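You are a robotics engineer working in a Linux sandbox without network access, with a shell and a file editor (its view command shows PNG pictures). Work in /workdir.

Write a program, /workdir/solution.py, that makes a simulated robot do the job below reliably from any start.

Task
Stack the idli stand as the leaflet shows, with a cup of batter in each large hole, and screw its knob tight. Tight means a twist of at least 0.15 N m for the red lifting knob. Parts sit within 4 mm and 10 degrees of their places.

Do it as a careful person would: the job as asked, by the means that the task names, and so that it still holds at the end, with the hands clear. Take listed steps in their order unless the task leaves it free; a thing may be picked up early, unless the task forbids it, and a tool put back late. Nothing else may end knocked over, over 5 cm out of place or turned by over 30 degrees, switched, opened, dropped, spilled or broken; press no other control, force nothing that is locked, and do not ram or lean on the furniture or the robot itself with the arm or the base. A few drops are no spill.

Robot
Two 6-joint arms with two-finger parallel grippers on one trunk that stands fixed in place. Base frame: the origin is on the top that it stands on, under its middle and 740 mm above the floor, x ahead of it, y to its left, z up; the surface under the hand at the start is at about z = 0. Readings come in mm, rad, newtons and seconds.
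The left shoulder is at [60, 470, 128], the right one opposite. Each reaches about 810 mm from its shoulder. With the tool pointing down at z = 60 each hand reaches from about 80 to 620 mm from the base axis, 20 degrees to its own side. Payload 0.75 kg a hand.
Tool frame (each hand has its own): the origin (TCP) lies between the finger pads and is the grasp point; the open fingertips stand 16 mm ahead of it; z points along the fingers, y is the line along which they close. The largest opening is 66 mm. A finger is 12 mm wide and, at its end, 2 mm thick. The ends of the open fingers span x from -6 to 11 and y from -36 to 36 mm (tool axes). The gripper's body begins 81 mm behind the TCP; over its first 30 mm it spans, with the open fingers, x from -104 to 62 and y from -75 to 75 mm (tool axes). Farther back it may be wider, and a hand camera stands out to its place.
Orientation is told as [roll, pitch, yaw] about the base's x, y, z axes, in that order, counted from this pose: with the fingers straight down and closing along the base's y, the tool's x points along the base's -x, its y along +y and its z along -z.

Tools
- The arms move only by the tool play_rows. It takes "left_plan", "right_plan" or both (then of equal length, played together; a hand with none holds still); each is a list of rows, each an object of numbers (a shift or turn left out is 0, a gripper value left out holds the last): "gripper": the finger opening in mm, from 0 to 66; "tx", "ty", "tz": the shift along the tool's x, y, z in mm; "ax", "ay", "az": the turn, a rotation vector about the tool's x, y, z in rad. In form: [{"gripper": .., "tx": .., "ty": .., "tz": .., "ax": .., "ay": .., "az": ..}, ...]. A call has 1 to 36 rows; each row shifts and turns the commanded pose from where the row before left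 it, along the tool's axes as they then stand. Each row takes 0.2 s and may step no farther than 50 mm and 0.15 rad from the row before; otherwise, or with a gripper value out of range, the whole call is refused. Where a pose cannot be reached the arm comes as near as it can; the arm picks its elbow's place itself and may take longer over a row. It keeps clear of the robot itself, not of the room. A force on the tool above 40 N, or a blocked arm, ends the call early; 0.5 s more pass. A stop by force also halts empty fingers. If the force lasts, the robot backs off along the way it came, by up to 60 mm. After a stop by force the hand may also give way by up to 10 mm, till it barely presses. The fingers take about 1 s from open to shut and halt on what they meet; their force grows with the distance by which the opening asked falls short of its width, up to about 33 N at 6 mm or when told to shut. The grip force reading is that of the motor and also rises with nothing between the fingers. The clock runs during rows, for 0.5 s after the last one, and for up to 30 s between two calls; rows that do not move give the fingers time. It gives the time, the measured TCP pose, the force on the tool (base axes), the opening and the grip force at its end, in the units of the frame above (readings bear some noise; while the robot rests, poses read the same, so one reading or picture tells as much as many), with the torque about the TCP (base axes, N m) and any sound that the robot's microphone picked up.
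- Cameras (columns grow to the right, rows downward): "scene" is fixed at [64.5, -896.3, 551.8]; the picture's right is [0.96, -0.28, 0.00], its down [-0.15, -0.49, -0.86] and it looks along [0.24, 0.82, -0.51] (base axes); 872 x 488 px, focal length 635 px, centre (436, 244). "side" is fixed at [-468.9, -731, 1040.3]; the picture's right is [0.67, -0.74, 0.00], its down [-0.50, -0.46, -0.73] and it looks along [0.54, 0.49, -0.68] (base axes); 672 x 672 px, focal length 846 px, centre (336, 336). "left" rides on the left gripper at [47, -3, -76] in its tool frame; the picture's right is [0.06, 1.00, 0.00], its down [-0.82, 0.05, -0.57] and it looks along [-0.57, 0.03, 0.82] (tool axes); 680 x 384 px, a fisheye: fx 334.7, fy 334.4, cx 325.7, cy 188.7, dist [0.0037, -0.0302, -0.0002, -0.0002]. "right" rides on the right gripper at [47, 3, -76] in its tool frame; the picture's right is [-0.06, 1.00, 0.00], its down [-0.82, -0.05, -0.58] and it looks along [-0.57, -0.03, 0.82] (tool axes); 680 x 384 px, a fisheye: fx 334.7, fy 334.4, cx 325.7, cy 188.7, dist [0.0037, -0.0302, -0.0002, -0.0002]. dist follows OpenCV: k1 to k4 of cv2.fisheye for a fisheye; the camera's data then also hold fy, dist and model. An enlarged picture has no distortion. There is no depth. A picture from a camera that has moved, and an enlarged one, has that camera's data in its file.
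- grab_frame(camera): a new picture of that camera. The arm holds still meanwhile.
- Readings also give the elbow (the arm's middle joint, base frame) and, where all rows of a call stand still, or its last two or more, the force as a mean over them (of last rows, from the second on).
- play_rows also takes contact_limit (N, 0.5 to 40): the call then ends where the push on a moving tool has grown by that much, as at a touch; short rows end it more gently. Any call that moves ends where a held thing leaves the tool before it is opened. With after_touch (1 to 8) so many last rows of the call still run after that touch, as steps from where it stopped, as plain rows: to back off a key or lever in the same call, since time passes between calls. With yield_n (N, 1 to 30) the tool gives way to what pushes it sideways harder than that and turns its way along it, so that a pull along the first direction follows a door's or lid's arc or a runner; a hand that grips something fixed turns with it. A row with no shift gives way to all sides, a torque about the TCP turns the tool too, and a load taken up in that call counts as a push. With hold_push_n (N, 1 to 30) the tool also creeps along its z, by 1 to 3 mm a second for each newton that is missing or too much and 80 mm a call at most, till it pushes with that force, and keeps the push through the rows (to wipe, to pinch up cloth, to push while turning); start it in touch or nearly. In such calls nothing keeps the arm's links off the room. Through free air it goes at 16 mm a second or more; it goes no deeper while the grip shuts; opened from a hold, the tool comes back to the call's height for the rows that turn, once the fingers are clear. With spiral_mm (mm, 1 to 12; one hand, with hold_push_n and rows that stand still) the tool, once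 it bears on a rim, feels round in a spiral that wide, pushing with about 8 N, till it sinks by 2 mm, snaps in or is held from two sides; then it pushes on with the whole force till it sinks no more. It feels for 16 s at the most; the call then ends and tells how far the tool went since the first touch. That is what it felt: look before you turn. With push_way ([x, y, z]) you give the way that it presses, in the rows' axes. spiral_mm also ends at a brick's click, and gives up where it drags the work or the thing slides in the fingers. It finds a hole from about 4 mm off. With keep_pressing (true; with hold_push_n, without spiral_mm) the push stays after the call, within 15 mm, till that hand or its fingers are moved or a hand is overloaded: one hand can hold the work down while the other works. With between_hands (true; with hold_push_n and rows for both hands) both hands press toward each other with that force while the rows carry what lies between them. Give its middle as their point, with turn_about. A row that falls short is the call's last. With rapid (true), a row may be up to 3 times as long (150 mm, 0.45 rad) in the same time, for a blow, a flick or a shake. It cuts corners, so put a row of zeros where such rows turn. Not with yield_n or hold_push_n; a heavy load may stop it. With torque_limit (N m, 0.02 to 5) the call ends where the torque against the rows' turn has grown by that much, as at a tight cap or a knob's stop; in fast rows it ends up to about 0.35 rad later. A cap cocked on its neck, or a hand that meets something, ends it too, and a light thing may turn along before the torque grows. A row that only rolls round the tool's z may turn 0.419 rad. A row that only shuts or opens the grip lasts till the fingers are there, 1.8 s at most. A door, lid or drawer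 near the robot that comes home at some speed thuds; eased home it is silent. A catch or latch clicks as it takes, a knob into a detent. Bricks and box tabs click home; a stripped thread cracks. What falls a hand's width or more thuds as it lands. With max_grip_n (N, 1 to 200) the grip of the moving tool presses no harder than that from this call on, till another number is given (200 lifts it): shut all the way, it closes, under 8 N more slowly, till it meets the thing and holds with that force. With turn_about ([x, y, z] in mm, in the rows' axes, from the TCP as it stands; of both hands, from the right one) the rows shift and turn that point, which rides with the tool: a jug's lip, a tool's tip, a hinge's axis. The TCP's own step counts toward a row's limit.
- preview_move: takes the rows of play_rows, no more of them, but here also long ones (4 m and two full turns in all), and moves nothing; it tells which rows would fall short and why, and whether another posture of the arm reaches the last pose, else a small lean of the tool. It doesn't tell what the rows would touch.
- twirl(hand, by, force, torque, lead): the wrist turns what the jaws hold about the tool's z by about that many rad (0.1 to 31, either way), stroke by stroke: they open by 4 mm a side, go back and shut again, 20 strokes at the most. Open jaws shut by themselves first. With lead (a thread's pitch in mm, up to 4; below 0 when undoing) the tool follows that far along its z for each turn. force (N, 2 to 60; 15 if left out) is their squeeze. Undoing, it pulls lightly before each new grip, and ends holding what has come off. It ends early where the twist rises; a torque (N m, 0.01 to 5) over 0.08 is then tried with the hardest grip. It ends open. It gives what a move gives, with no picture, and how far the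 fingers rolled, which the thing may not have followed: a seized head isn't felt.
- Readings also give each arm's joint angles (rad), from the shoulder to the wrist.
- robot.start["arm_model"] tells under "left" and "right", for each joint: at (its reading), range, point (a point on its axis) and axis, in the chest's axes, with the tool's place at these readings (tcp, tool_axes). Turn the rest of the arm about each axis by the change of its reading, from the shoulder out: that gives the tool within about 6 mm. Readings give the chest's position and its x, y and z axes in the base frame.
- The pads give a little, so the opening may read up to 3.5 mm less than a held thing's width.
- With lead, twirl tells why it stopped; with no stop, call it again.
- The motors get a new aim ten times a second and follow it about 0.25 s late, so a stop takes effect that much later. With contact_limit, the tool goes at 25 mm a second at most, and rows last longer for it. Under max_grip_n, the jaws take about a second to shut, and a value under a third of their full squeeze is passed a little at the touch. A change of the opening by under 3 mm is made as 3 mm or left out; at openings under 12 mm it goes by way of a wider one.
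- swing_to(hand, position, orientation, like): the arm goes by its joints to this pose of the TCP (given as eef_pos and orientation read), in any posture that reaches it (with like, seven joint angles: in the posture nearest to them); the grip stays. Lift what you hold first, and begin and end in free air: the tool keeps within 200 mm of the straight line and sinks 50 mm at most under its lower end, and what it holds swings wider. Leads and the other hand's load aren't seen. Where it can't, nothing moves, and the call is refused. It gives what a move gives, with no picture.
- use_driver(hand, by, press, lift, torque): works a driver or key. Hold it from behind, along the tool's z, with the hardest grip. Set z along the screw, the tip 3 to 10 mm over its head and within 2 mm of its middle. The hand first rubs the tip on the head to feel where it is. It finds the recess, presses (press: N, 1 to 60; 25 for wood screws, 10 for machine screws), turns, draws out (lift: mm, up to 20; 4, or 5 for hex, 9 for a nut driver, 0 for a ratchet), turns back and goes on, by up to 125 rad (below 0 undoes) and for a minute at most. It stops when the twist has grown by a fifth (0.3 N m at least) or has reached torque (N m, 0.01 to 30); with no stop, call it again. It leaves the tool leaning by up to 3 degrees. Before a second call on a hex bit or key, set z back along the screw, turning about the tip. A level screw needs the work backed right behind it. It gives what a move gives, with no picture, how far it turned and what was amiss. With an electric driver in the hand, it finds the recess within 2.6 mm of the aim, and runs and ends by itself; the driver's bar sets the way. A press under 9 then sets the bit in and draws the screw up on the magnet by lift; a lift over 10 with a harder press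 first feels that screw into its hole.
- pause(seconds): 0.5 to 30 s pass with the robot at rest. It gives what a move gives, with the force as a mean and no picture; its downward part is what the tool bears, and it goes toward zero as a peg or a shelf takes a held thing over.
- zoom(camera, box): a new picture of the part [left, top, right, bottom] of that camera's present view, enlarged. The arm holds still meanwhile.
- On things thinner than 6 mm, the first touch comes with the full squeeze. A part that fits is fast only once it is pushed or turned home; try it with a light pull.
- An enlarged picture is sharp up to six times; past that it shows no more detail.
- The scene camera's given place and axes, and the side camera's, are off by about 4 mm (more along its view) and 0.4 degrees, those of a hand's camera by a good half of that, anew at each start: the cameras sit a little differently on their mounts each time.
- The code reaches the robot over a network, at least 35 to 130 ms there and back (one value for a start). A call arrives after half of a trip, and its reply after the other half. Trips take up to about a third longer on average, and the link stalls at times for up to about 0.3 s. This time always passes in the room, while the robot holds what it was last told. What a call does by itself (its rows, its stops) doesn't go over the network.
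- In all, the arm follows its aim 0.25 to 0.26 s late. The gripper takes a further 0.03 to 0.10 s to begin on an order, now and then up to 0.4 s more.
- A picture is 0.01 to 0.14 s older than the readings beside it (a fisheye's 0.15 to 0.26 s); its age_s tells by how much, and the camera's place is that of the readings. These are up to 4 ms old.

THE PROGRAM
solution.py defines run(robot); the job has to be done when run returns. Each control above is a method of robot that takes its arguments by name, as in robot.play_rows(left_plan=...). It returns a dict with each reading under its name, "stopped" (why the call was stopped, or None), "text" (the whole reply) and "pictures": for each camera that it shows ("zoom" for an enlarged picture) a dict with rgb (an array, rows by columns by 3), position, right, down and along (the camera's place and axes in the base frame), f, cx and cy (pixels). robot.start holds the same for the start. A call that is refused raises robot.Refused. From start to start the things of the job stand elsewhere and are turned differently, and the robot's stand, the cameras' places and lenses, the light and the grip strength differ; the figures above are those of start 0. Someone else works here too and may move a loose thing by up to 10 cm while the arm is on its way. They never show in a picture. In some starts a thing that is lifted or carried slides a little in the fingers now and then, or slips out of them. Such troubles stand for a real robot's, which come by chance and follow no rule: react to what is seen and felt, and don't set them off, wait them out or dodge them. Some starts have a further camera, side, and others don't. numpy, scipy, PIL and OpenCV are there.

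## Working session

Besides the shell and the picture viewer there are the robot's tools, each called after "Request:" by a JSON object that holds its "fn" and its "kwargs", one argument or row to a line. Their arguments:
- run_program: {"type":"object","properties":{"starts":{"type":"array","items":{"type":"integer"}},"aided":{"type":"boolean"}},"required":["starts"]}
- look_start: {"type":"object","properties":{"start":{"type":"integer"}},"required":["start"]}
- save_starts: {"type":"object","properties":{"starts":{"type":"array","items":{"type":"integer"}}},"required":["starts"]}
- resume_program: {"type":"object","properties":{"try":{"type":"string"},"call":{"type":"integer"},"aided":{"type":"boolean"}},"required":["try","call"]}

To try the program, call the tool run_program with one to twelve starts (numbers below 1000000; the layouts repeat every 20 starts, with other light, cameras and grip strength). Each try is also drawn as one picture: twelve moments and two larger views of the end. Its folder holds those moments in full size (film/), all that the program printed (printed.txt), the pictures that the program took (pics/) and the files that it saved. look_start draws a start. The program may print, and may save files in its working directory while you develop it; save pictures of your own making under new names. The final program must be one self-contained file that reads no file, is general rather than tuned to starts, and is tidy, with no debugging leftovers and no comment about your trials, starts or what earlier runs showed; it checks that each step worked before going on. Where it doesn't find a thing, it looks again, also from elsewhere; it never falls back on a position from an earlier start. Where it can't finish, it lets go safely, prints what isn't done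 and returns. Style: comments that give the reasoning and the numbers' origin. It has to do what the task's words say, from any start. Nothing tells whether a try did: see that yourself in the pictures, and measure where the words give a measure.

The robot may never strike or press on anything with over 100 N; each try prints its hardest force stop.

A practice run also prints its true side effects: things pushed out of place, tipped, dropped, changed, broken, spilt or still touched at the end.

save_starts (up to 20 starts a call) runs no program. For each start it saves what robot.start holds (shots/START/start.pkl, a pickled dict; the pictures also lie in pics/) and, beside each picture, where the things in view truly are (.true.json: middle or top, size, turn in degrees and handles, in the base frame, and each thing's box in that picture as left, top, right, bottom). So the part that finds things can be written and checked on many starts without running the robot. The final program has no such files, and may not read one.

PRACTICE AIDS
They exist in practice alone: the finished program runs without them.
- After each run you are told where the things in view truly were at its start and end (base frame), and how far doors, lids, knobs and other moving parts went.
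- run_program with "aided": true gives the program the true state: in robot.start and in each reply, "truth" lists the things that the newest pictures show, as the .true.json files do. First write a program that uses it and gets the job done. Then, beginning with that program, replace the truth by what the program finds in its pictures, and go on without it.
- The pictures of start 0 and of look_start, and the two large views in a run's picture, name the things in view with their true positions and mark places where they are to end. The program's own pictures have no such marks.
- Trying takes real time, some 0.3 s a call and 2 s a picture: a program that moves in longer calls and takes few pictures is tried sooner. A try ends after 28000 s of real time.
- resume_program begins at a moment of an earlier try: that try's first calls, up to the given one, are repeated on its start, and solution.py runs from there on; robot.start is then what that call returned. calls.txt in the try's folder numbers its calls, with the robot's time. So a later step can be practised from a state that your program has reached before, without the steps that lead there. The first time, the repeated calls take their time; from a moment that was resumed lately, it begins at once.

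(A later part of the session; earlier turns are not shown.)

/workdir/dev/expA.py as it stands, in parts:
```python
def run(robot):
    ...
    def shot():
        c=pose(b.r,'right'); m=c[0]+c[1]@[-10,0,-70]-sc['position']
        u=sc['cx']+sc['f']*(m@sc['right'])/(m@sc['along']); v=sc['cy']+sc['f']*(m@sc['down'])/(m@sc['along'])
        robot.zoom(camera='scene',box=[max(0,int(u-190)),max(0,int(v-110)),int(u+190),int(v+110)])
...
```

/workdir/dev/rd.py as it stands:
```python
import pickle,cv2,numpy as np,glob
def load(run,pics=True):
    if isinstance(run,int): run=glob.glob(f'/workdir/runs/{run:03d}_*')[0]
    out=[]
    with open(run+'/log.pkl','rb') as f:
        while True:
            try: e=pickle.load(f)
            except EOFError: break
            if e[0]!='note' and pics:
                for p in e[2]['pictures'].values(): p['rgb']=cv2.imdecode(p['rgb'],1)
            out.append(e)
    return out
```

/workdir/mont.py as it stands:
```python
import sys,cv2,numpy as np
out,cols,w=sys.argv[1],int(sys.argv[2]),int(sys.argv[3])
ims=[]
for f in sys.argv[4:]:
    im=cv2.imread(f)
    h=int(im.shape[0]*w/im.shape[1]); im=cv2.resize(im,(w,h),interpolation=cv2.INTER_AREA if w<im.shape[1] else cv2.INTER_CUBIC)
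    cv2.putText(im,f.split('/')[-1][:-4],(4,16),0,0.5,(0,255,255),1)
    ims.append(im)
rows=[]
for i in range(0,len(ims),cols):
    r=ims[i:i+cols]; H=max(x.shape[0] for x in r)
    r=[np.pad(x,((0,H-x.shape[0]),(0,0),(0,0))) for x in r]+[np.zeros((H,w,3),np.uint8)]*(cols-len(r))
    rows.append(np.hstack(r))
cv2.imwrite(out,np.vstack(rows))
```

Request:
{"fn": "run_program", "kwargs": {
  "starts": [0,1,2],
  "aided": true
}}

```text
start 0: the program ran to its end; ended at 139 s after 81 calls; force stops 0; side effects: none; picture: runs/005_start0/film.png
truly, at the start (base frame, mm): idli stand base middle [398.0, 4.0, 82.0], turned -93.0 degrees; idli cup middle [244.0, 471.0, 19.0], turned -91.0 degrees; idli cup middle [243.0, 379.0, 19.0], turned -91.0 degrees; idli cup middle [241.0, 287.0, 19.0], turned -91.0 degrees; idli cup middle [240.0, 195.0, 19.0], turned -91.0 degrees; black spacer middle [248.0, -154.0, 18.0], turned -89.0 degrees; holed idli plate middle [422.0, -210.0, 13.0], turned -89.0 degrees; idli cup middle [349.0, 469.0, 19.0], turned -91.0 degrees; idli cup middle [348.0, 378.0, 19.0], turned -91.0 degrees; idli cup middle [346.0, 286.0, 19.0], turned -91.0 degrees; idli cup middle [345.0, 194.0, 19.0], turned -91.0 degrees; black spacer middle [249.0, -209.0, 18.0], turned -89.0 degrees; holed idli plate middle [290.0, -400.0, 13.0], turned -89.0 degrees; idli cup middle [454.0, 468.0, 19.0], turned -91.0 degrees; idli cup middle [453.0, 376.0, 19.0], turned -91.0 degrees; idli cup middle [451.0, 284.0, 19.0], turned -91.0 degrees
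truly, at the end (base frame, mm): idli stand base middle [398.0, 4.0, 82.0], turned -93.0 degrees; idli cup middle [244.0, 471.0, 19.0], turned -91.0 degrees; idli cup middle [243.0, 379.0, 19.0], turned -91.0 degrees; idli cup middle [241.0, 287.0, 19.0], turned -91.0 degrees; idli cup middle [240.0, 195.0, 19.0], turned -91.0 degrees; black spacer middle [248.0, -154.0, 18.0], turned -89.0 degrees; holed idli plate middle [422.0, -210.0, 13.0], turned -89.0 degrees; idli cup middle [349.0, 469.0, 19.0], turned -91.0 degrees; idli cup middle [348.0, 378.0, 19.0], turned -91.0 degrees; idli cup middle [346.0, 286.0, 19.0], turned -91.0 degrees; idli cup middle [345.0, 194.0, 19.0], turned -91.0 degrees; black spacer middle [249.0, -209.0, 18.0], turned -89.0 degrees; holed idli plate middle [290.0, -400.0, 13.0], turned -89.0 degrees; idli cup middle [454.0, 468.0, 19.0], turned -91.0 degrees; idli cup middle [453.0, 376.0, 19.0], turned -91.0 degrees; idli cup middle [451.0, 284.0, 19.0], turned -91.0 degrees
ht [ 196.1 -424.6  145.8] err [6.4 2.6 5.5] [ 0.19 -0.97  0.53] F [0.9, 1.4, 3.2] gap 66.0 0.2 
right [ 318.4 -268.2  156.2] err [-0.6 -0.4 -0.2] [-1.23  0.01  0.76] F [-2.4, -3.1, -1.5] gap 66.0 0.0 
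right [ 398.7 -240.1  159.6] err [-0.1 -0.2  0.8] [-0.92  0.08 -0.18] F [-4.5, -3.4, -1.9] gap 66.0 0.0 
right [ 401.2 -225.6  154.1] err [-0.2 -0.7  1.2] [-1.32 -0.29  1.05] F [-4.1, -3.1, -2.0] gap 66.0 0.1 
right [ 410.5 -228.8  150.2] err [ 1.5  3.1 -2.6] [-1.19  0.29  0.28] F [4.6, 4.7, 0.9] gap 66.0 0.2 
right [ 408.9 -206.6  133.5] err [1.2 4.8 4.6] [-0.62 -0.85  1.11] F [2.1, 1.2, 2.0] gap 66.0 0.0 
right [ 379.5 -217.1  179.4] err [ 3.1  2.2 -2.7] [-1.19 -0.11  0.72] F [4.8, 3.3, 0.8] gap 66.0 0.0 
right [ 221.1 -396.5  146.8] err [5.5 1.4 3.7] [-0.   -0.83 -0.09] F [2.6, 2.3, 1.0] gap 66.0 0.0 
right [ 199.5 -378.   120. ] err [3.3 0.8 3.7] [ 0.01 -0.89  0.35] F [-0.2, 0.2, 1.8] gap 66.0 0.0 
right [ 230. -400.  230.] err [-0.7  0.4 -0.7] [-0.57 -0.29  0.51] F [-3.4, 0.0, -2.5] gap 66.0 0.1 
left [335.9 450.1 185.3] err [-3.  -1.7 -4.1] [-1.04  0.59 -0.1 ] F [-3.4, -1.8, -2.5] gap 66.0 0.0 
left [312.7 417.7 118.3] err [ 0.7  0.6 -0.4] [-0.91 -0.21 -0.25] F [3.7, 0.8, -0.3] gap 66.0 0.2 
left [301.2 400.1 127. ] err [ 0.3 -0.   0.2] [-0.52 -0.04 -0.23] F [3.4, 1.7, 0.6] gap 66.0 0.0 
left [311.4 373.4 134.3] err [-4.5 -1.9 -2.1] [-0.27  0.2  -0.93] F [-3.6, 0.0, -1.8] gap 66.0 0.0 
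left [337.3 360.1 188.7] err [-2.2  2.7 -0.4] [-0.39  0.04  0.7 ] F [-4.6, 2.3, -1.7] gap 66.0 0.2 
left [328.9 341.6 147.1] err [ 1.4 -0.7 -0.6] [-0.57  0.1  -0.03] F [5.8, -1.6, 1.1] gap 66.0 0.0 
left [331.7 339.5 136.2] err [ 1.6 -1.1  4.8] [-1.01 -0.58 -0.15] F [0.5, 0.4, 1.9] gap 66.0 0.0 
left [345.5 330.1 139.4] err [-2.5  1.6 -0.6] [-0.44  0.31 -0.24] F [-4.0, 3.0, -1.5] gap 66.0 0.1 
left [248.8 380.6 159.3] err [ 1.2 -1.1  1. ] [-0.7  -0.26  0.1 ] F [1.8, -1.1, 2.4] gap 66.0 0.0 
left [338.  306.6 216.9] err [-2.8 -0.5 -2.1] [-0.01  0.27 -1.05] F [-4.1, 2.7, -2.8] gap 66.0 0.1 
left [249.9 388.4 156.8] err [-0.3 -1.   1.6] [-0.72 -0.24 -0.12] F [1.8, -3.5, 2.3] gap 66.0 0.0 
left [258.5 373.1 199.6] err [-3.3  1.5 -2.8] [-0.26  0.28  0.2 ] F [-0.9, 2.4, -2.8] gap 66.0 0.1 
left [383.5  87.1 207.3] err [-1.9  3.1 -2.4] [0.32 0.09 0.49] F [-4.5, 5.5, -3.4] gap 66.0 0.1 
left [256.5 319.  181.5] err [ 2.2 -2.3  1.2] [-0.54 -0.43 -0.15] F [3.5, -1.8, 2.0] gap 66.0 0.0 
left [230. 400. 230.] err [-3.5 -0.9 -1.8] [-0.57  0.11  0.  ] F [-2.0, 0.3, -3.0] gap 66.0 0.0

start 1: the program ran to its end; ended at 138 s after 81 calls; force stops 0; side effects: none; picture: runs/005_start1/film.png
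truly, at the start (base frame, mm): idli stand base middle [384.0, 9.0, 82.0], turned -92.0 degrees; idli cup middle [249.0, 474.0, 19.0], turned -93.0 degrees; idli cup middle [245.0, 382.0, 19.0], turned -93.0 degrees; idli cup middle [240.0, 290.0, 19.0], turned -93.0 degrees; idli cup middle [236.0, 198.0, 19.0], turned -93.0 degrees; black spacer middle [242.0, -150.0, 18.0], turned -89.0 degrees; holed idli plate middle [415.0, -207.0, 13.0], turned -89.0 degrees; idli cup middle [354.0, 469.0, 19.0], turned -93.0 degrees; idli cup middle [349.0, 377.0, 19.0], turned -93.0 degrees; idli cup middle [345.0, 286.0, 19.0], turned -93.0 degrees; idli cup middle [341.0, 194.0, 19.0], turned -93.0 degrees; black spacer middle [242.0, -205.0, 18.0], turned -89.0 degrees; holed idli plate middle [282.0, -396.0, 13.0], turned -89.0 degrees; idli cup middle [459.0, 465.0, 19.0], turned -93.0 degrees; idli cup middle [454.0, 373.0, 19.0], turned -93.0 degrees; idli cup middle [450.0, 281.0, 19.0], turned -93.0 degrees
truly, at the end (base frame, mm): idli stand base middle [384.0, 9.0, 82.0], turned -92.0 degrees; idli cup middle [249.0, 474.0, 19.0], turned -93.0 degrees; idli cup middle [245.0, 382.0, 19.0], turned -93.0 degrees; idli cup middle [240.0, 290.0, 19.0], turned -93.0 degrees; idli cup middle [236.0, 198.0, 19.0], turned -93.0 degrees; black spacer middle [242.0, -150.0, 18.0], turned -89.0 degrees; holed idli plate middle [415.0, -207.0, 13.0], turned -89.0 degrees; idli cup middle [354.0, 469.0, 19.0], turned -93.0 degrees; idli cup middle [349.0, 377.0, 19.0], turned -93.0 degrees; idli cup middle [345.0, 286.0, 19.0], turned -93.0 degrees; idli cup middle [341.0, 194.0, 19.0], turned -93.0 degrees; black spacer middle [242.0, -205.0, 18.0], turned -89.0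 degrees; holed idli plate middle [282.0, -396.0, 13.0], turned -89.0 degrees; idli cup middle [459.0, 465.0, 19.0], turned -93.0 degrees; idli cup middle [454.0, 373.0, 19.0], turned -93.0 degrees; idli cup middle [450.0, 281.0, 19.0], turned -93.0 degrees
[ 312.3 -266.7  156.2] err [ 0.2  0.1 -0.3] [ 0.49 -0.27  0.  ] F [4.0, 1.5, 1.5] gap 65.9 0.1 
right [ 392.1 -237.5  159.6] err [-1.9 -2.9  0.5] [ 0.05  0.19 -0.85] F [-2.2, -1.4, -1.0] gap 65.9 0.0 
right [ 394.5 -222.9  154.1] err [-2.6  0.6  0. ] [0.2  0.1  0.36] F [-3.5, -1.6, -1.3] gap 65.9 0.0 
right [ 403.7 -226.   150.2] err [ 0.6  1.4 -3.7] [-0.07  0.44 -0.38] F [5.1, 4.1, 0.3] gap 65.9 0.0 
right [ 188.8 -423.   145.8] err [ 0.8  2.9 -0. ] [ 1.12 -0.86  0.06] F [0.7, 2.5, 2.2] gap 65.9 0.1 
right [ 401.9 -203.8  133.5] err [-0.1  2.5  5.4] [ 0.53 -0.63  0.39] F [1.7, 0.2, 2.0] gap 65.9 0.1 
right [ 372.6 -214.8  179.4] err [ 0.5  1.5 -3.3] [0.08 0.16 0.19] F [2.7, 3.3, -1.0] gap 65.9 0.0 
right [ 213.  -394.3  146.8] err [-0.5  2.5  2.6] [ 0.92 -0.63 -0.63] F [3.0, 1.3, 0.6] gap 65.9 0.0 
right [ 190.9 -376.4  120. ] err [0.9 2.6 2.2] [ 0.94 -0.76 -0.3 ] F [1.4, 0.8, 3.2] gap 65.9 0.0 
right [ 230. -400.  230.] err [-2.8 -0.8 -2.9] [ 0.34 -0.06 -0.17] F [-2.6, -0.4, -3.2] gap 65.9 0.1 
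left [336.4 450.3 185.3] err [-3.1 -1.6 -3.3] [-1.12  0.51  0.12] F [-3.5, -1.4, -1.2] gap 65.9 0.1 
left [313.3 417.9 118.3] err [ 1.2 -0.6 -0.6] [-1.06 -0.04 -0.42] F [4.2, 1.7, -0.1] gap 65.9 0.1 
left [301.9 400.2 127. ] err [ 0.9 -0.1 -0.2] [-1.16 -0.01 -0.06] F [2.2, 0.5, 1.2] gap 65.9 0.1 
left [312.1 373.6 134.3] err [-4.1 -1.2 -2.2] [-0.68  0.22 -0.71] F [-2.7, -0.1, -1.5] gap 65.9 0.1 
left [338.  360.2 188.7] err [-2.7  0.4 -1.7] [-0.68  0.26  0.41] F [-3.4, 1.2, -1.7] gap 65.9 0.0 
left [329.6 341.8 147.1] err [ 1.6 -0.5 -0.3] [-0.42  0.02 -0.36] F [4.0, -1.6, 1.3] gap 65.9 0.1 
left [332.5 339.7 136.2] err [ 0.5 -0.9  3.1] [-0.88 -0.42  0.04] F [0.5, 1.0, 2.0] gap 65.9 0.1 
left [346.2 330.3 139.4] err [-2.6  1.4  0.1] [-0.65  0.16 -0.44] F [-3.7, 3.0, -1.7] gap 65.9 0.1 
left [249.4 380.7 159.3] err [-1.  -2.   0.9] [-0.74 -0.11  0.08] F [1.8, -2.2, 1.9] gap 65.9 0.1 
left [338.8 306.7 216.9] err [-2.9 -0.3  0.1] [-0.23  0.19 -0.62] F [-4.1, 2.9, -2.8] gap 65.9 0.0 
left [250.6 388.5 156.8] err [ 1.1 -1.1  1.6] [-0.69 -0.46 -0.02] F [1.6, -2.2, 2.1] gap 65.9 0.2 
left [259.2 373.1 199.6] err [-1.4  2.5 -2.2] [-0.7   0.31  0.33] F [-1.6, 1.3, -2.6] gap 65.9 0.2 
left [370.7  92.3 207.3] err [-0.9  2.8  2.3] [0.04 0.23 0.25] F [-4.1, 5.0, -2.4] gap 65.9 0.0 
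left [257.3 319.1 181.5] err [ 1.4 -1.7  2.2] [-0.68 -0.25 -0.58] F [2.9, -2.6, 1.3] gap 65.9 0.0 
left [230. 400. 230.] err [-1.4  0.  -2.7] [-0.57  0.52 -0.17] F [-1.4, -0.4, -3.1] gap 65.9 0.1

start 2: the program ran to its end; ended at 137 s after 79 calls; force stops 0; side effects: none; picture: runs/005_start2/film.png
truly, at the start (base frame, mm): idli stand base middle [407.0, 6.0, 82.0], turned -96.0 degrees; idli cup middle [250.0, 470.0, 19.0], turned -93.0 degrees; idli cup middle [245.0, 378.0, 19.0], turned -93.0 degrees; idli cup middle [240.0, 286.0, 19.0], turned -93.0 degrees; idli cup middle [235.0, 194.0, 19.0], turned -93.0 degrees; black spacer middle [239.0, -167.0, 18.0], turned -88.0 degrees; holed idli plate middle [414.0, -221.0, 13.0], turned -88.0 degrees; idli cup middle [355.0, 464.0, 19.0], turned -93.0 degrees; idli cup middle [350.0, 373.0, 19.0], turned -93.0 degrees; idli cup middle [345.0, 281.0, 19.0], turned -93.0 degrees; idli cup middle [340.0, 189.0, 19.0], turned -93.0 degrees; black spacer middle [241.0, -222.0, 18.0], turned -88.0 degrees; holed idli plate middle [284.0, -412.0, 13.0], turned -88.0 degrees; idli cup middle [460.0, 459.0, 19.0], turned -93.0 degrees; idli cup middle [455.0, 367.0, 19.0], turned -93.0 degrees; idli cup middle [450.0, 275.0, 19.0], turned -93.0 degrees
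truly, at the end (base frame, mm): idli stand base middle [407.0, 6.0, 82.0], turned -96.0 degrees; idli cup middle [250.0, 470.0, 19.0], turned -93.0 degrees; idli cup middle [245.0, 378.0, 19.0], turned -93.0 degrees; idli cup middle [240.0, 286.0, 19.0], turned -93.0 degrees; idli cup middle [235.0, 194.0, 19.0], turned -93.0 degrees; black spacer middle [239.0, -167.0, 18.0], turned -88.0 degrees; holed idli plate middle [414.0, -221.0, 13.0], turned -88.0 degrees; idli cup middle [355.0, 464.0, 19.0], turned -93.0 degrees; idli cup middle [350.0, 373.0, 19.0], turned -93.0 degrees; idli cup middle [345.0, 281.0, 19.0], turned -93.0 degrees; idli cup middle [340.0, 189.0, 19.0], turned -93.0 degrees; black spacer middle [241.0, -222.0, 18.0], turned -88.0 degrees; holed idli plate middle [284.0, -412.0, 13.0], turned -88.0 degrees; idli cup middle [460.0, 459.0, 19.0], turned -93.0 degrees; idli cup middle [455.0, 367.0, 19.0], turned -93.0 degrees; idli cup middle [450.0, 275.0, 19.0], turned -93.0 degrees
ght [ 309.8 -278.1  156.2] err [ 0.4 -0.8  1.7] [ 0.44 -0.08  0.07] F [4.3, 1.5, 1.0] gap 65.9 0.0 
right [ 189.1 -432.6  145.8] err [-0.5 -0.4  0.1] [ 1.08 -0.66 -0.19] F [1.1, 1.6, 2.6] gap 65.9 0.1 
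right [ 390.4 -250.9  159.6] err [-4.4 -5.7 -2.6] [ 0.4   0.11 -0.59] F [-4.1, -2.5, -1.7] gap 65.9 0.1 
right [ 393.1 -236.4  154.1] err [-4.5 -2.1  0.7] [0.2  0.34 0.34] F [-4.7, -3.1, -2.2] gap 65.9 0.0 
right [ 402.3 -239.7  150.2] err [-0.3 -0.2 -2.6] [ 0.19  0.41 -0.57] F [3.7, 2.6, -0.1] gap 65.9 0.1 
right [ 400.9 -217.5  133.5] err [-4.5  0.6 -0.3] [0.35 0.32 0.59] F [-4.1, -3.0, -1.4] gap 65.9 0.0 
right [ 371.5 -227.7  179.4] err [1.3 0.3 0.2] [0.15 0.38 0.34] F [5.5, 3.9, 1.3] gap 65.9 0.1 
right [ 215.3 -405.6  146.8] err [-0.2  0.7 -0.6] [ 1.11 -0.36 -0.54] F [1.7, 1.7, 2.4] gap 65.9 0.1 
right [ 194.5 -386.3  120. ] err [0.5 2.3 1.9] [ 1.06 -0.52 -0.05] F [1.6, -0.1, 1.6] gap 65.9 0.0 
right [ 230. -400.  230.] err [-4.4 -0.8 -2.7] [0.52 0.   0.  ] F [-2.8, 0.6, -2.6] gap 65.9 0.0 
left [338.2 445.5 185.3] err [-3.8 -3.1 -1.5] [-1.    0.24 -0.03] F [-3.3, -1.3, -1.7] gap 65.9 0.2 
left [314.6 413.4 118.3] err [ 1.6 -0.6 -1.9] [-0.49 -0.1  -0.2 ] F [3.9, 1.3, -1.6] gap 65.9 0.1 
left [302.9 395.9 127. ] err [ 1.2 -0.5 -2.3] [-0.91  0.06 -0.09] F [3.7, 1.4, 1.1] gap 65.9 0.0 
left [312.8 369.1 134.3] err [-3.3 -2.6 -2. ] [-0.49  0.14 -0.61] F [-3.6, 0.6, -1.8] gap 65.9 0.1 
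left [338.5 355.4 188.7] err [-2.2  2.1 -1.4] [-0.48 -0.15  0.48] F [-2.2, 2.6, -0.2] gap 65.9 0.0 
left [329.9 337.1 147.1] err [ 1.3 -0.6 -1.9] [-0.44  0.08 -0.42] F [2.5, -1.0, 0.2] gap 65.9 0.1 
left [332.7 334.9 136.2] err [ 0.7 -0.   2.7] [-0.91 -0.35 -0.08] F [0.6, 0.0, 1.7] gap 65.9 0.1 
left [346.3 325.4 139.4] err [-1.4  0.5 -0.4] [-0.29  0.11 -0.34] F [-2.8, 2.5, -1.6] gap 65.9 0.0 
left [250.2 377.1 159.3] err [-0.6 -1.8  1.7] [-0.46 -0.12  0.31] F [1.7, -1.5, 1.4] gap 65.9 0.0 
left [338.5 301.9 216.9] err [-3.4 -1.2 -0.6] [-0.23  0.19 -0.74] F [-3.9, 1.9, -2.1] gap 65.9 0.1 
left [251.5 384.9 156.8] err [-0.2 -2.5  0.2] [-0.59 -0.41 -0.25] F [0.5, -3.5, 1.9] gap 65.9 0.0 
left [259.9 369.4 199.6] err [-3.4  1.6 -2.8] [-0.53  0.02  0.12] F [-0.7, 2.2, -2.5] gap 65.9 0.0 
left [391.3  88.9 207.3] err [-2.1  3.7  0.7] [ 0.45 -0.16 -0.11] F [-4.5, 5.3, -2.1] gap 65.9 0.1 
left [257.2 315.4 181.5] err [ 2.5 -0.6  1.3] [-0.3  -0.1  -0.24] F [3.7, -2.2, 1.2] gap 65.9 0.1 
left [230. 400. 230.] err [-3.9 -1.5 -2.7] [-0.51  0.63 -0.17] F [-1.6, -0.8, -2.6] gap 65.9 0.1
```

```bash
cd /workdir; cat > dev/vis0.py <<'E'
import numpy as np, cv2, json
from scipy.spatial.transform import Rotation as Rot
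from scipy.ndimage import map_coordinates
from scipy.optimize import least_squares
def rod(v): return cv2.Rodrigues(np.asarray(v,float))[0]
class Pic:
    def __init__(s,d):
        s.d=d; s.rgb=d['rgb']; s.p=np.array(d['position'],float)
        s.R=Rot.from_matrix(np.array([d['right'],d['down'],d['along']],float).T).as_matrix()
        s.f=np.array([d['f'],d.get('fy',d['f'])]); s.c=np.array([d['cx'],d['cy']]); s.k=d.get('dist') if d.get('model')=='fisheye' else None
        s.im=cv2.GaussianBlur(np.sqrt(s.rgb.astype(np.float32)*255),(0,0),0.8)
    @staticmethod
    def file(f):
        d=json.load(open(f+'.json')); d['rgb']=cv2.imread(f+'.png')[:,:,::-1]; return Pic(d)
    def projc(s,X):
        if s.k is None: return X[...,:2]/X[...,2:]*s.f+s.c
        r=np.hypot(X[...,0],X[...,1])+1e-9; t=np.arctan2(r,X[...,2]); t2=t*t
        d=t*(1+t2*(s.k[0]+t2*(s.k[1]+t2*(s.k[2]+t2*s.k[3]))))
        return X[...,:2]*(d/r)[...,None]*s.f+s.c
    def proj(s,X): return s.projc((X-s.p)@s.R)
    def ray(s,uv):
        x=(np.array(uv,float)-s.c)/s.f
        if s.k is not None:
            d=np.linalg.norm(x,axis=-1,keepdims=True)+1e-9; t=d.copy()
            for _ in range(12):
                t2=t*t; t=d/(1+t2*(s.k[0]+t2*(s.k[1]+t2*(s.k[2]+t2*s.k[3]))))
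            v=np.concatenate([x/d*np.sin(t),np.cos(t)],-1)
        else: v=np.concatenate([x,np.ones_like(x[...,:1])],-1)
        return v@s.R.T
    def onz(s,uv,z):
        v=s.ray(uv); return s.p+v*((z-s.p[2])/v[...,2:])
def circle(x,y,z,r,n):
    a=np.arange(n)*2*np.pi/n+.01
    return np.c_[x+r*np.cos(a),y+r*np.sin(a),np.full(n,z)],np.c_[-np.sin(a),np.cos(a),0*a]
def seg(a,b,n):
    a,b=np.array(a,float),np.array(b,float); t=(np.arange(n)+.5)/n
    return a+t[:,None]*(b-a),np.tile((b-a)/np.linalg.norm(b-a),(n,1))
def cat(L): return np.vstack([l[0] for l in L]),np.vstack([l[1] for l in L])
def edges(pic,uv,nv,w):
    o=np.arange(-w-1,w+1.01,.5); P=uv[:,None]+o[None,:,None]*nv[:,None]
    S=cv2.remap(pic.im,P[...,0].astype(np.float32),P[...,1].astype(np.float32),cv2.INTER_LINEAR,borderMode=cv2.BORDER_REPLICATE)
    G=np.linalg.norm(S[:,2:]-S[:,:-2],axis=-1); o=o[1:-1]
    pk=(G[:,1:-1]>=G[:,:-2])&(G[:,1:-1]>G[:,2:])
    sc=np.where(pk,np.minimum(G[:,1:-1],25)*np.exp(-.5*(o[1:-1]/w)**2*2),0); i=sc.argmax(1)+1; k=np.arange(len(i))
    a,b,c=G[k,i-1],G[k,i],G[k,i+1]
    off=o[i]+.25*(a-c)/np.minimum(a-2*b+c,-1e-6)
    H,W=pic.im.shape[:2]
    ok=(sc.max(1)>0)&(b>3)&(uv[:,0]>2)&(uv[:,0]<W-3)&(uv[:,1]>2)&(uv[:,1]<H-3)
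    return off,ok,b
def fit(pic,fun,x0,widths=(12,8,5,3,2,2),prior=None,mask=None):
    # fun(x)-> (points cam frame, tangents cam frame)
    x=np.array(x0,float)
    for w in widths:
        X,T=fun(x); uv=pic.projc(X); t=pic.projc(X+.05*T)-uv; t/=np.linalg.norm(t,axis=1)[:,None]+1e-12; nv=np.c_[-t[:,1],t[:,0]]
        off,ok,g=edges(pic,uv,nv,w); ok&=X[:,2]>5
        if mask is not None: ok&=mask(x,uv)
        q=uv+off[:,None]*nv
        for it in range(4):
            f=lambda y:((pic.projc(fun(y)[0])-q)*nv).sum(1)[ok]
            r=f(x); J=np.stack([(f(x+1e-4*e)-r)/1e-4 for e in np.eye(len(x))],1)
            wt=1/(1+(r/(w*.3))**2)**2*np.minimum(g[ok]/12,1)
            A=J.T@(J*wt[:,None]); b=J.T@(r*wt)
            if prior is not None: A=A+np.diag(1/np.array(prior,float)**2); b=b+(x-x0)/np.array(prior,float)**2
            x=x-np.linalg.solve(A+1e-9*np.eye(len(x)),b)
    good=np.zeros(len(ok),bool); good[ok]=np.abs(f(x))<1
    return x,good,np.sqrt(np.mean(f(x)[np.abs(f(x))<1]**2))
def draw(pic,X,good=None,sc=1):
    im=cv2.resize(pic.rgb[:,:,::-1],None,fx=sc,fy=sc,interpolation=cv2.INTER_CUBIC)
    for i,u in enumerate(pic.projc(X)):
        if X[i,2]>5 and np.abs(u).max()<3000: cv2.circle(im,tuple(np.round(((u+.5)*sc-.5)*8).astype(int)),6,(0,255,255) if good is None or good[i] else (0,0,255),-1,cv2.LINE_AA,3)
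    return im
E
cat > dev/geo1.py <<'E'
from vis0 import *
P='/workdir/runs/003_start0/pics/'
p=Pic.file(P+'010_zoom'); 
s=672/560
print('stand')
for n,uv,z in (('hub',(289,365),25),('hL',(151,358),25),('hR',(428,358),25),('hF',(291,455),25),('hB',(287,268),25),('s1',(393,287),25),('s2',(418,269),25),('s3',(181,430),25),('s4',(153,449),25),('hLl',(82,360),25),('hLr',(220,358),25),('rimL',(51,360),25),('rimR',(528,360),25)):
    print(n,p.onz(np.array(uv)*s,z).round(1))
def height(p,uv,xy):
    v=p.ray(uv); t=((np.array(xy)-p.p[:2])@v[:2])/(v[:2]@v[:2]); return (p.p+t*v).round(1)
for n,uv in (('tip',(294,57)),('shoulder',(294,87)),('hubtop',(290,335)),('plate',(290,358))): print(n,height(p,np.array(uv)*s,(398,4)))
E
cd dev; python3 geo1.py; cd ..; python3 mont.py pics/m.png 4 480 $(ls runs/005_start1/pics/*right.png | tail -n +2 | awk 'NR%3==0') $(ls runs/005_start1/pics/*left.png | tail -n +2 | awk 'NR%3==1')
```

```text
stand
hub [389.8   0.9  25. ]
hL [358.6  41.3  25. ]
hR [427.1 -34.6  25. ]
hF [353.9 -31.5  25. ]
hB [430.6  37.6  25. ]
s1 [449.1   0.8  25. ]
s2 [463.3   0.5  25. ]
s3 [337.1   6.8  25. ]
s4 [322.9   7.5  25. ]
hLl [340.7  59.4  25. ]
hLr [375.7  22.4  25. ]
rimL [333.   67.9  25. ]
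rimR [451.  -62.6  25. ]
tip [395.8   6.6 161.5]
shoulder [396.    6.4 148.3]
hubtop [396.2   6.2  32.5]
plate [396.3   6.   21.1]
```

View /workdir/pics/m.png

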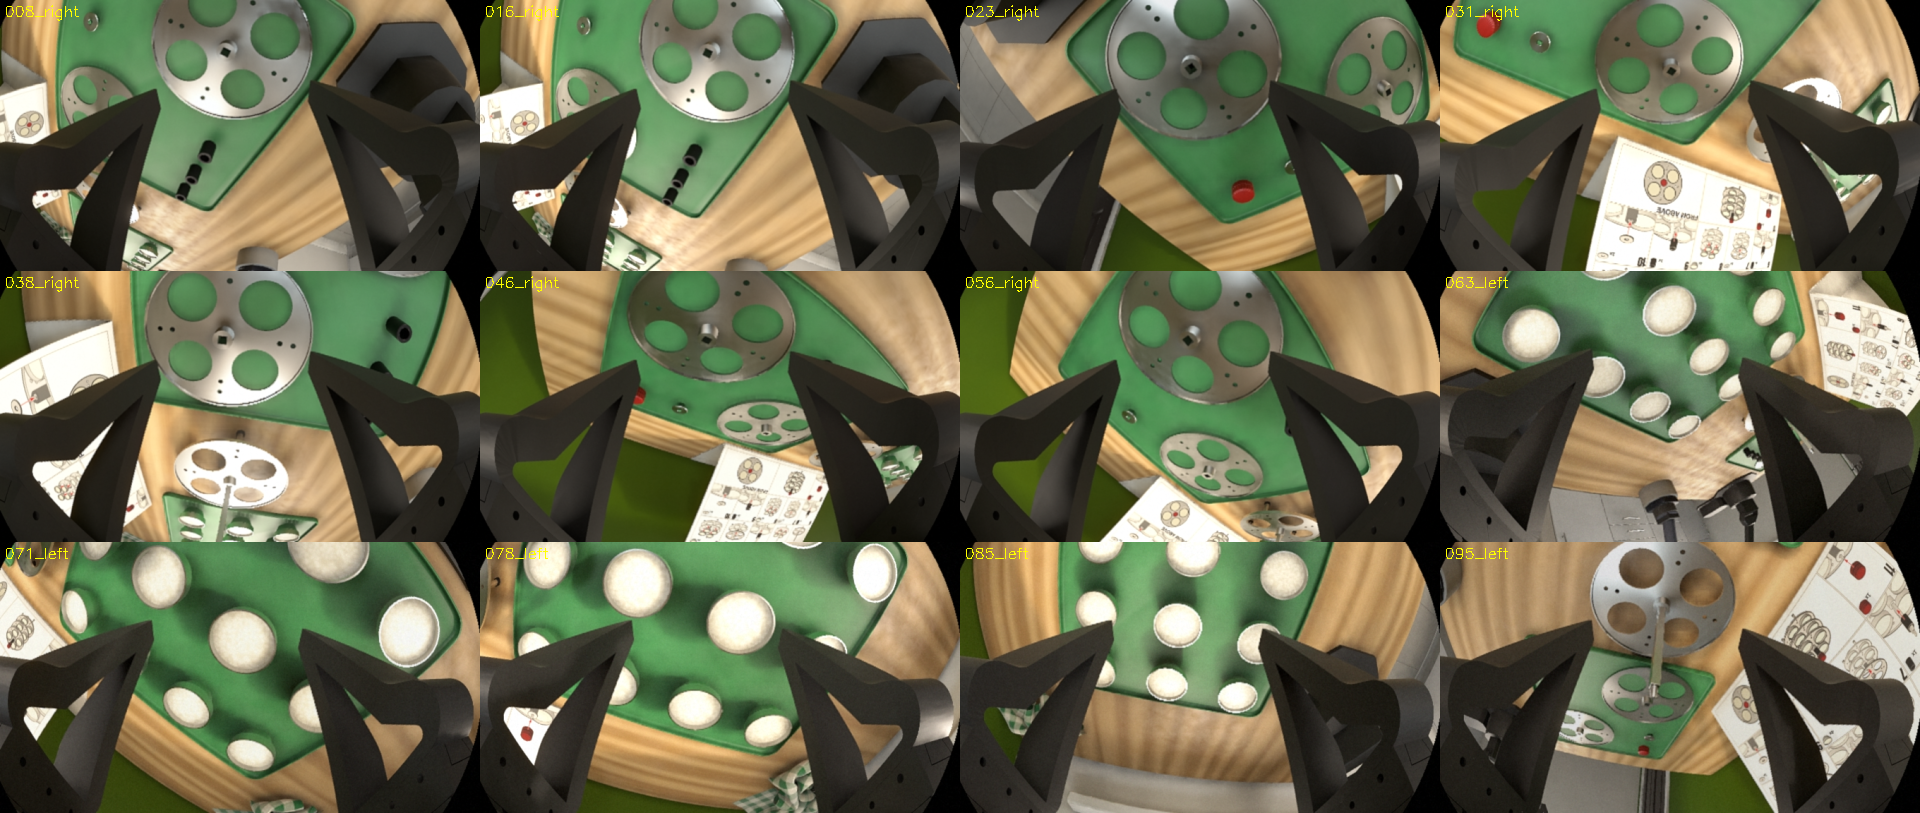

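```bash
cd /workdir/dev; cat > geo2.py <<'E'
from vis0 import *
P='/workdir/runs/003_start0/pics/'
def plate(a,rh,s1,s2,rs,z=0):
    L=[circle(sx*a,sy*a,z,rh,60) for sx in(1,-1) for sy in(1,-1)]
    for c,s in((1,0),(0,1),(-1,0),(0,-1)):
        L+=[circle(c*s1,s*s1,z,rs,12),circle(c*s2,s*s2,z,rs,12)]
    return L
out=[]
for name,x0 in (('010_zoom',[396,6,21,np.radians(-3)]),('017_zoom',[290,-400,7,np.radians(1)])):
    p=Pic.file(P+name)
    if name=='017_zoom':
        s=p.rgb.shape[1]/560
        c=np.mean([p.onz(np.array(u)*s,7) for u in((156,100),(314,63),(388,184),(218,227))],0); x0[:2]=c[:2]; print(c)
    def fun(x):
        X,T=cat(plate(36.4,x[6],x[7],x[8],x[9])); R=rod([x[4],x[5],0])@rod([0,0,x[3]])
        return (X@R.T+x[:3]-p.p)@p.R,T@R.T@p.R
    x,g,r=fit(p,fun,x0+[0,0,25.3,56,70,2.75],widths=(12,8,5,3,2,2,2),prior=[99,99,99,1,.01,.01,9,9,9,9]); print(x.round(3),g.mean(),r)
    R=rod([x[4],x[5],0])@rod([0,0,x[3]])
    ex=[circle(0,0,2,88,120),circle(0,0,14,10,30)]
    if name=='010_zoom': ex+=[circle(0,0,128,7,20),circle(0,0,140,3,20)]
    X=np.vstack([fun(x)[0],(cat(ex)[0]@R.T+x[:3]-p.p)@p.R])
    im=draw(p,X,np.r_[g,np.zeros(len(X)-len(g),bool)],1.4); out.append(im)
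H=max(i.shape[0] for i in out)
cv2.imwrite('../pics/m.png',np.hstack([np.pad(i,((0,H-i.shape[0]),(0,0),(0,0))) for i in out]))
E
python3 geo2.py
```

```text
[ 4.0183e+02  1.1165e+01  1.4910e+01 -5.3000e-02 -0.0000e+00 -1.0000e-03
  2.5667e+01  5.6554e+01  7.0670e+01  2.8400e+00] 0.9434523809523809 0.23667553777813258
[ 289.04817324 -404.39052568    7.        ]
[ 2.91311e+02 -3.99123e+02  1.88500e+00  1.80000e-02  3.00000e-03
 -1.00000e-03  2.56360e+01  5.65170e+01  7.06480e+01  2.84400e+00] 1.0 0.16689987507536239
```

View /workdir/pics/m.png

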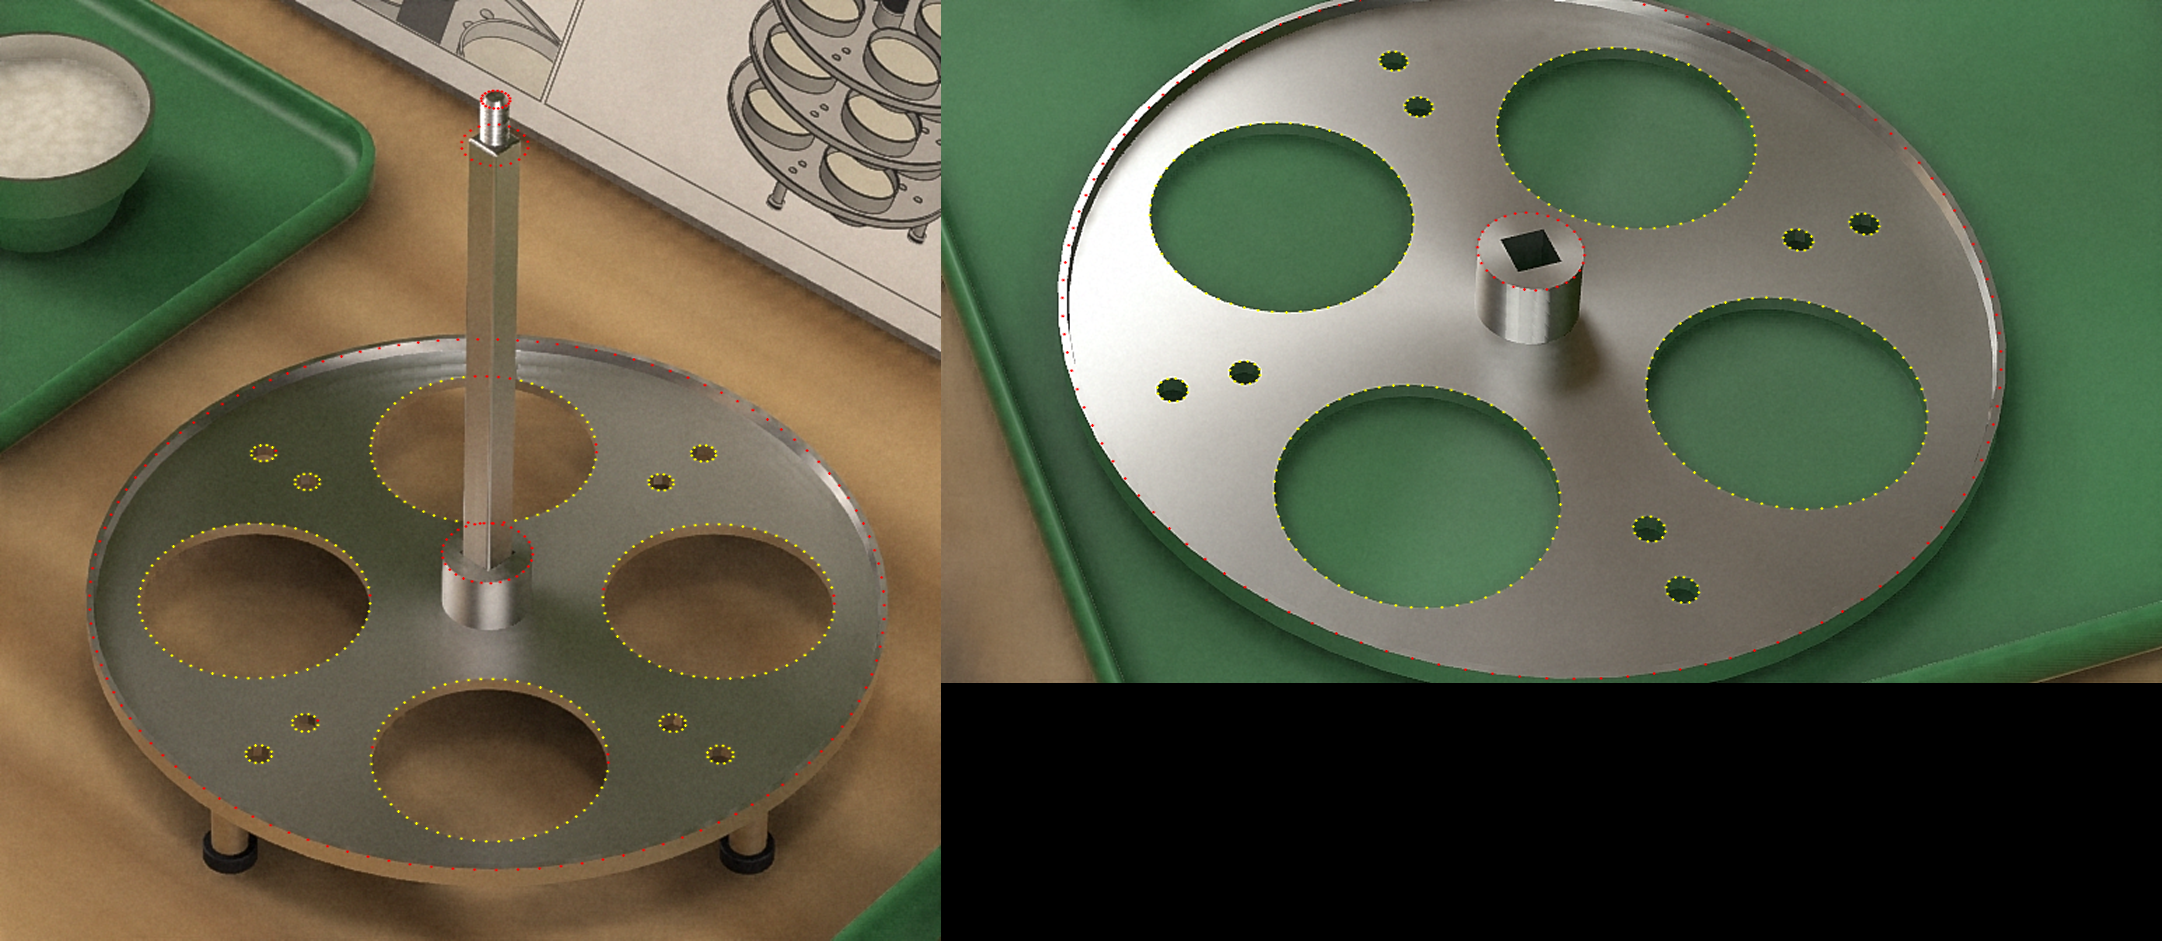

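```bash
cd /workdir/dev
cat > err1.py <<'E'
from vis0 import *
import rd,pickle,sys
def plate():
    a=36.06
    L=[circle(sx*a,sy*a,0,25.4,40) for sx in(1,-1) for sy in(1,-1)]
    for c,s in((1,0),(0,1),(-1,0),(0,-1)):
        L+=[circle(c*56,s*56,0,2.8,8),circle(c*70,s*70,0,2.8,8)]
    return cat(L+[circle(0,0,2,88,80)])
def field(pic):
    gx=cv2.Sobel(pic.im,cv2.CV_32F,1,0)/8; gy=cv2.Sobel(pic.im,cv2.CV_32F,0,1)/8
    a,b,c=(gx*gx).sum(2),(gy*gy).sum(2),(gx*gy).sum(2)
    return np.dstack([a-b,2*c])/(a+b+25)[...,None]
res={}
for st in (0,1,2):
    L=rd.load(f'/workdir/runs/005_start{st}'); T=L[0][2]['truth']; T=T if isinstance(T,list) else T['things']
    W=[];cups=[]
    for t in T:
        c=np.array(t['centre']); R=rod([0,0,np.radians(t['yaw'])])
        if 'plate' in t['name'] or 'stand' in t['name']:
            X,Tn=plate(); W.append((X@R.T+[c[0],c[1],7 if 'plate' in t['name'] else 23],Tn@R.T))
        if 'cup' in t['name']: W.append(circle(c[0],c[1],34,28.6,40))
    X,Tn=cat(W); out=[];ims=[]
    for i,e in enumerate(L):
        if e[0]!='grab_frame': continue
        h=e[1]['camera']; p=Pic(e[2]['pictures'][h]); r=L[i-1][2]
        def fun(x):
            R=rod(x[:3])@p.R; return (X-p.p-x[3:])@R,Tn@R
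        def mask(x,uv): return (uv[:,1]<120+np.maximum(0,np.abs(uv[:,0]-335)-130)*.3)|(np.abs(uv[:,0]-335)<95)
        F=cv2.GaussianBlur(field(p),(0,0),2.5)
        Xc,Tc=fun(np.zeros(6)); uv=p.projc(Xc); t=p.projc(Xc+.05*Tc)-uv; a=np.arctan2(t[:,0],-t[:,1]); D=np.c_[np.cos(2*a),np.sin(2*a)]
        k=(Xc[:,2]>0)&(uv[:,0]>0)&(uv[:,0]<680)&(uv[:,1]>-20)&(uv[:,1]<384)&mask(0,uv); cand=[]
        for rz in np.radians(np.arange(-6,6.1,1.5)):
            for rx in np.radians(np.arange(-7,7.1,.7)):
                for ry in np.radians(np.arange(-7,7.1,.7)):
                    u=p.projc(Xc[k][::2]@rod([rx,ry,rz])).round().astype(int); m=(u[:,0]>0)&(u[:,0]<680)&(u[:,1]>0)&(u[:,1]<384)
                    cand.append(((F[u[m,1],u[m,0]]*D[k][::2][m]).sum(),rx,ry,rz))
        cand.sort(reverse=True); best=None
        for c in cand[:40:4]:
            x,g,rms=fit(p,fun,np.r_[p.R@c[1:],0,0,0],widths=(14,10,7,5,4,3,2,2),prior=[.05]*3+[8]*3,mask=mask)
            if best is None or g.sum()>best[1].sum(): best=x,g,rms
        x,g,rms=best; n=k.sum()
        out.append(dict(h=h,x=x,q=np.array(r[h+'_joint angles'])[[0,1,3,4,5,6]],camp=p.p,camR=p.R,p=r[h+'_eef_pos'],o=r[h+'_orientation'],F=r[h+'_contact_force'],n=g.sum(),fr=g.sum()/n,rms=rms,prevq=np.array(L[i-3][2].get(h+'_joint angles',[0]*7))[[0,1,3,4,5,6]]))
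        if st==0: print(h,'rot',np.degrees(x[:3]).round(2),'tr',x[3:].round(1),g.sum(),n,round(rms,2),'q',out[-1]['q'].round(1))
    res[st]=(out,L[0][2]['arm_model'])
pickle.dump(res,open('err1.pkl','wb'))
E
time python3 err1.py
```

```text
right rot [ 0.41 -0.81 -3.02] tr [-4.6 -4.   2.4] 904 960 0.45 q [-0.5 -0.8  2.5  0.4  1.3 -2.4]
right rot [ 1.46 -1.24 -2.54] tr [-3.5 -1.7  3.2] 955 1070 0.44 q [-0.2 -1.   2.5  0.2  1.3 -1.9]
right rot [ 1.52 -1.29 -2.61] tr [-2.8 -1.2  1.8] 320 339 0.4 q [ 0.1 -0.6  2.3  0.1  1.3 -1.9]
right rot [ 1.6  -1.85 -2.67] tr [-5.   2.7  0.3] 538 666 0.38 q [ 0.1 -0.6  2.3  0.1  1.3 -0.8]
right rot [ 1.12 -1.01 -3.59] tr [-5.2  1.8 -1.3] 610 729 0.53 q [ 0.2 -0.   2.   0.7  1.1 -0.7]
right rot [ 2.56 -0.84 -2.32] tr [-1.1 -3.2  1.7] 330 334 0.44 q [ 0.2 -0.8  2.4  0.   1.2 -1.8]
right rot [ 0.94 -2.02 -3.18] tr [-3.7 -1.4  2.8] 500 534 0.44 q [ 0.1 -0.6  2.4  0.2  1.2 -3.1]
right rot [ 0.97 -1.88 -2.97] tr [-3.  -1.2  3. ] 484 517 0.44 q [ 0.1 -0.6  2.4  0.2  1.2 -3.1]
right rot [ 2.41 -1.03 -2.75] tr [-4.7  0.1 -0.7] 707 1093 0.49 q [ 0.4 -0.   1.7  0.1  1.2 -1.3]
right rot [ 1.68 -2.27 -2.5 ] tr [-2.1  6.3  1.5] 466 630 0.38 q [ 0.5 -0.4  2.1 -0.   1.5  1.2]
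right rot [ 2.52 -1.02 -2.54] tr [-4.8  0.7 -0.7] 705 1029 0.51 q [ 0.5  0.   1.8  0.1  1.1 -1.2]
right rot [ 2.91 -1.21 -2.77] tr [-4.6  5.1  1. ] 727 840 0.48 q [ 0.5 -0.3  2.1  0.2  0.9  0. ]
right rot [ 2.77 -1.35 -2.55] tr [-4.7  4.3 -0.2] 457 442 0.46 q [ 0.6 -0.   1.8  0.   1.3 -0. ]
right rot [ 3.58 -1.33 -1.49] tr [-5.7  4.6  1. ] 368 446 0.37 q [ 0.6 -1.1  2.6 -0.2  1.2  0.1]
right rot [ 2.83 -1.18 -2.67] tr [-4.3  6.9  4.8] 420 694 0.42 q [ 0.6 -0.4  2.3  0.1  0.7  0.8]
right rot [ 2.98 -1.03 -2.3 ] tr [-5.1  1.2 -1. ] 554 681 0.51 q [ 0.6  0.1  1.7 -0.1  1.2 -1. ]
right rot [ 2.07 -2.38 -2.84] tr [-9.7  6.8 -0.9] 249 288 0.41 q [ 0.6  0.2  1.6 -0.   1.4 -0.2]
right rot [ 2.51 -0.94 -2.31] tr [-4.6  1.7  0.1] 467 621 0.49 q [ 0.6  0.2  1.6 -0.1  1.3 -1.3]
right rot [ 2.18 -1.65 -2.65] tr [-3.7  7.1  0.8] 487 652 0.42 q [ 0.7  0.3  1.5 -0.   1.4  0.8]
right rot [ 2.36 -1.34 -2.76] tr [-1.6  7.   3.2] 483 627 0.42 q [0.7 0.1 1.6 0.  1.3 1.2]
right rot [ 3.67 -0.87 -1.32] tr [-6.7  5.1 -0.4] 499 571 0.39 q [ 0.8 -0.7  2.5 -0.4  1.2  0.1]
right rot [ 3.7   0.01 -0.99] tr [-9.1  8.9 -0.2] 290 287 0.41 q [ 1.3 -0.7  2.6 -0.6  1.3  1.4]
left rot [-0.87  0.11  0.03] tr [3.3 4.2 0.3] 233 326 0.52 q [-0.3 -0.3  2.1  0.5  1.3 -2.7]
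left rot [-0.75 -0.22 -0.1 ] tr [ 3.1  5.  -0. ] 733 1157 0.53 q [-0.2 -0.4  2.4  0.7  1.1 -2.2]
left rot [-0.14  0.35 -0.2 ] tr [4.4 2.9 1.5] 772 1163 0.49 q [ 0.  -0.5  2.5  0.4  0.9 -2. ]
left rot [-0.07 -0.54  0.03] tr [-2.5  1.5  0.4] 253 488 0.48 q [ 0.2 -0.4  2.3  0.3  1.1  0.6]
left rot [ 0.03 -0.19 -0.14] tr [0.1 2.1 1.8] 249 331 0.55 q [ 0.4 -0.1  1.9 -0.   1.5 -0.6]
left rot [-0.2   0.37 -0.31] tr [1.  2.6 2.2] 246 334 0.48 q [ 0.4 -0.1  2.   0.   1.3  0.7]
left rot [-0.24  0.12 -0.26] tr [0.2 2.8 1.6] 208 313 0.46 q [ 0.4 -0.1  2.   0.   1.3  0.8]
left rot [ 0.76 -0.58 -0.31] tr [-2.8 -4.   2.4] 172 235 0.44 q [ 0.4 -0.1  2.   0.   1.3  2.2]
left rot [ 0.16 -0.26  0.15] tr [-2.3  1.9 -0.2] 212 294 0.45 q [ 0.5 -0.8  2.5 -0.1  1.   0. ]
left rot [ 0.93 -0.35 -0.09] tr [-2.7 -5.4  1.2] 207 283 0.51 q [ 0.5 -0.1  1.8 -0.   1.5  2.2]
left rot [ 0.27 -0.14 -0.08] tr [-0.2  1.8  0.7] 360 533 0.52 q [ 0.5 -0.8  2.5 -0.2  1.  -0.5]
left rot [ 0.08 -0.03 -0.33] tr [ 0.7  2.8 -0. ] 558 763 0.49 q [ 0.7 -0.7  2.3 -0.2  1.3 -0.5]
left rot [ 0.11  0.1  -0.26] tr [3.  3.9 1.3] 506 588 0.42 q [ 0.8  0.4  1.2  0.2  1.4 -0.5]
left rot [ 0.32  0.5  -0.27] tr [-0.8  1.   3. ] 265 422 0.47 q [ 0.9 -0.5  2.2 -0.3  1.2  1.6]
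real	1m13.312s
user	1m13.338s
sys	0m0.152s
```

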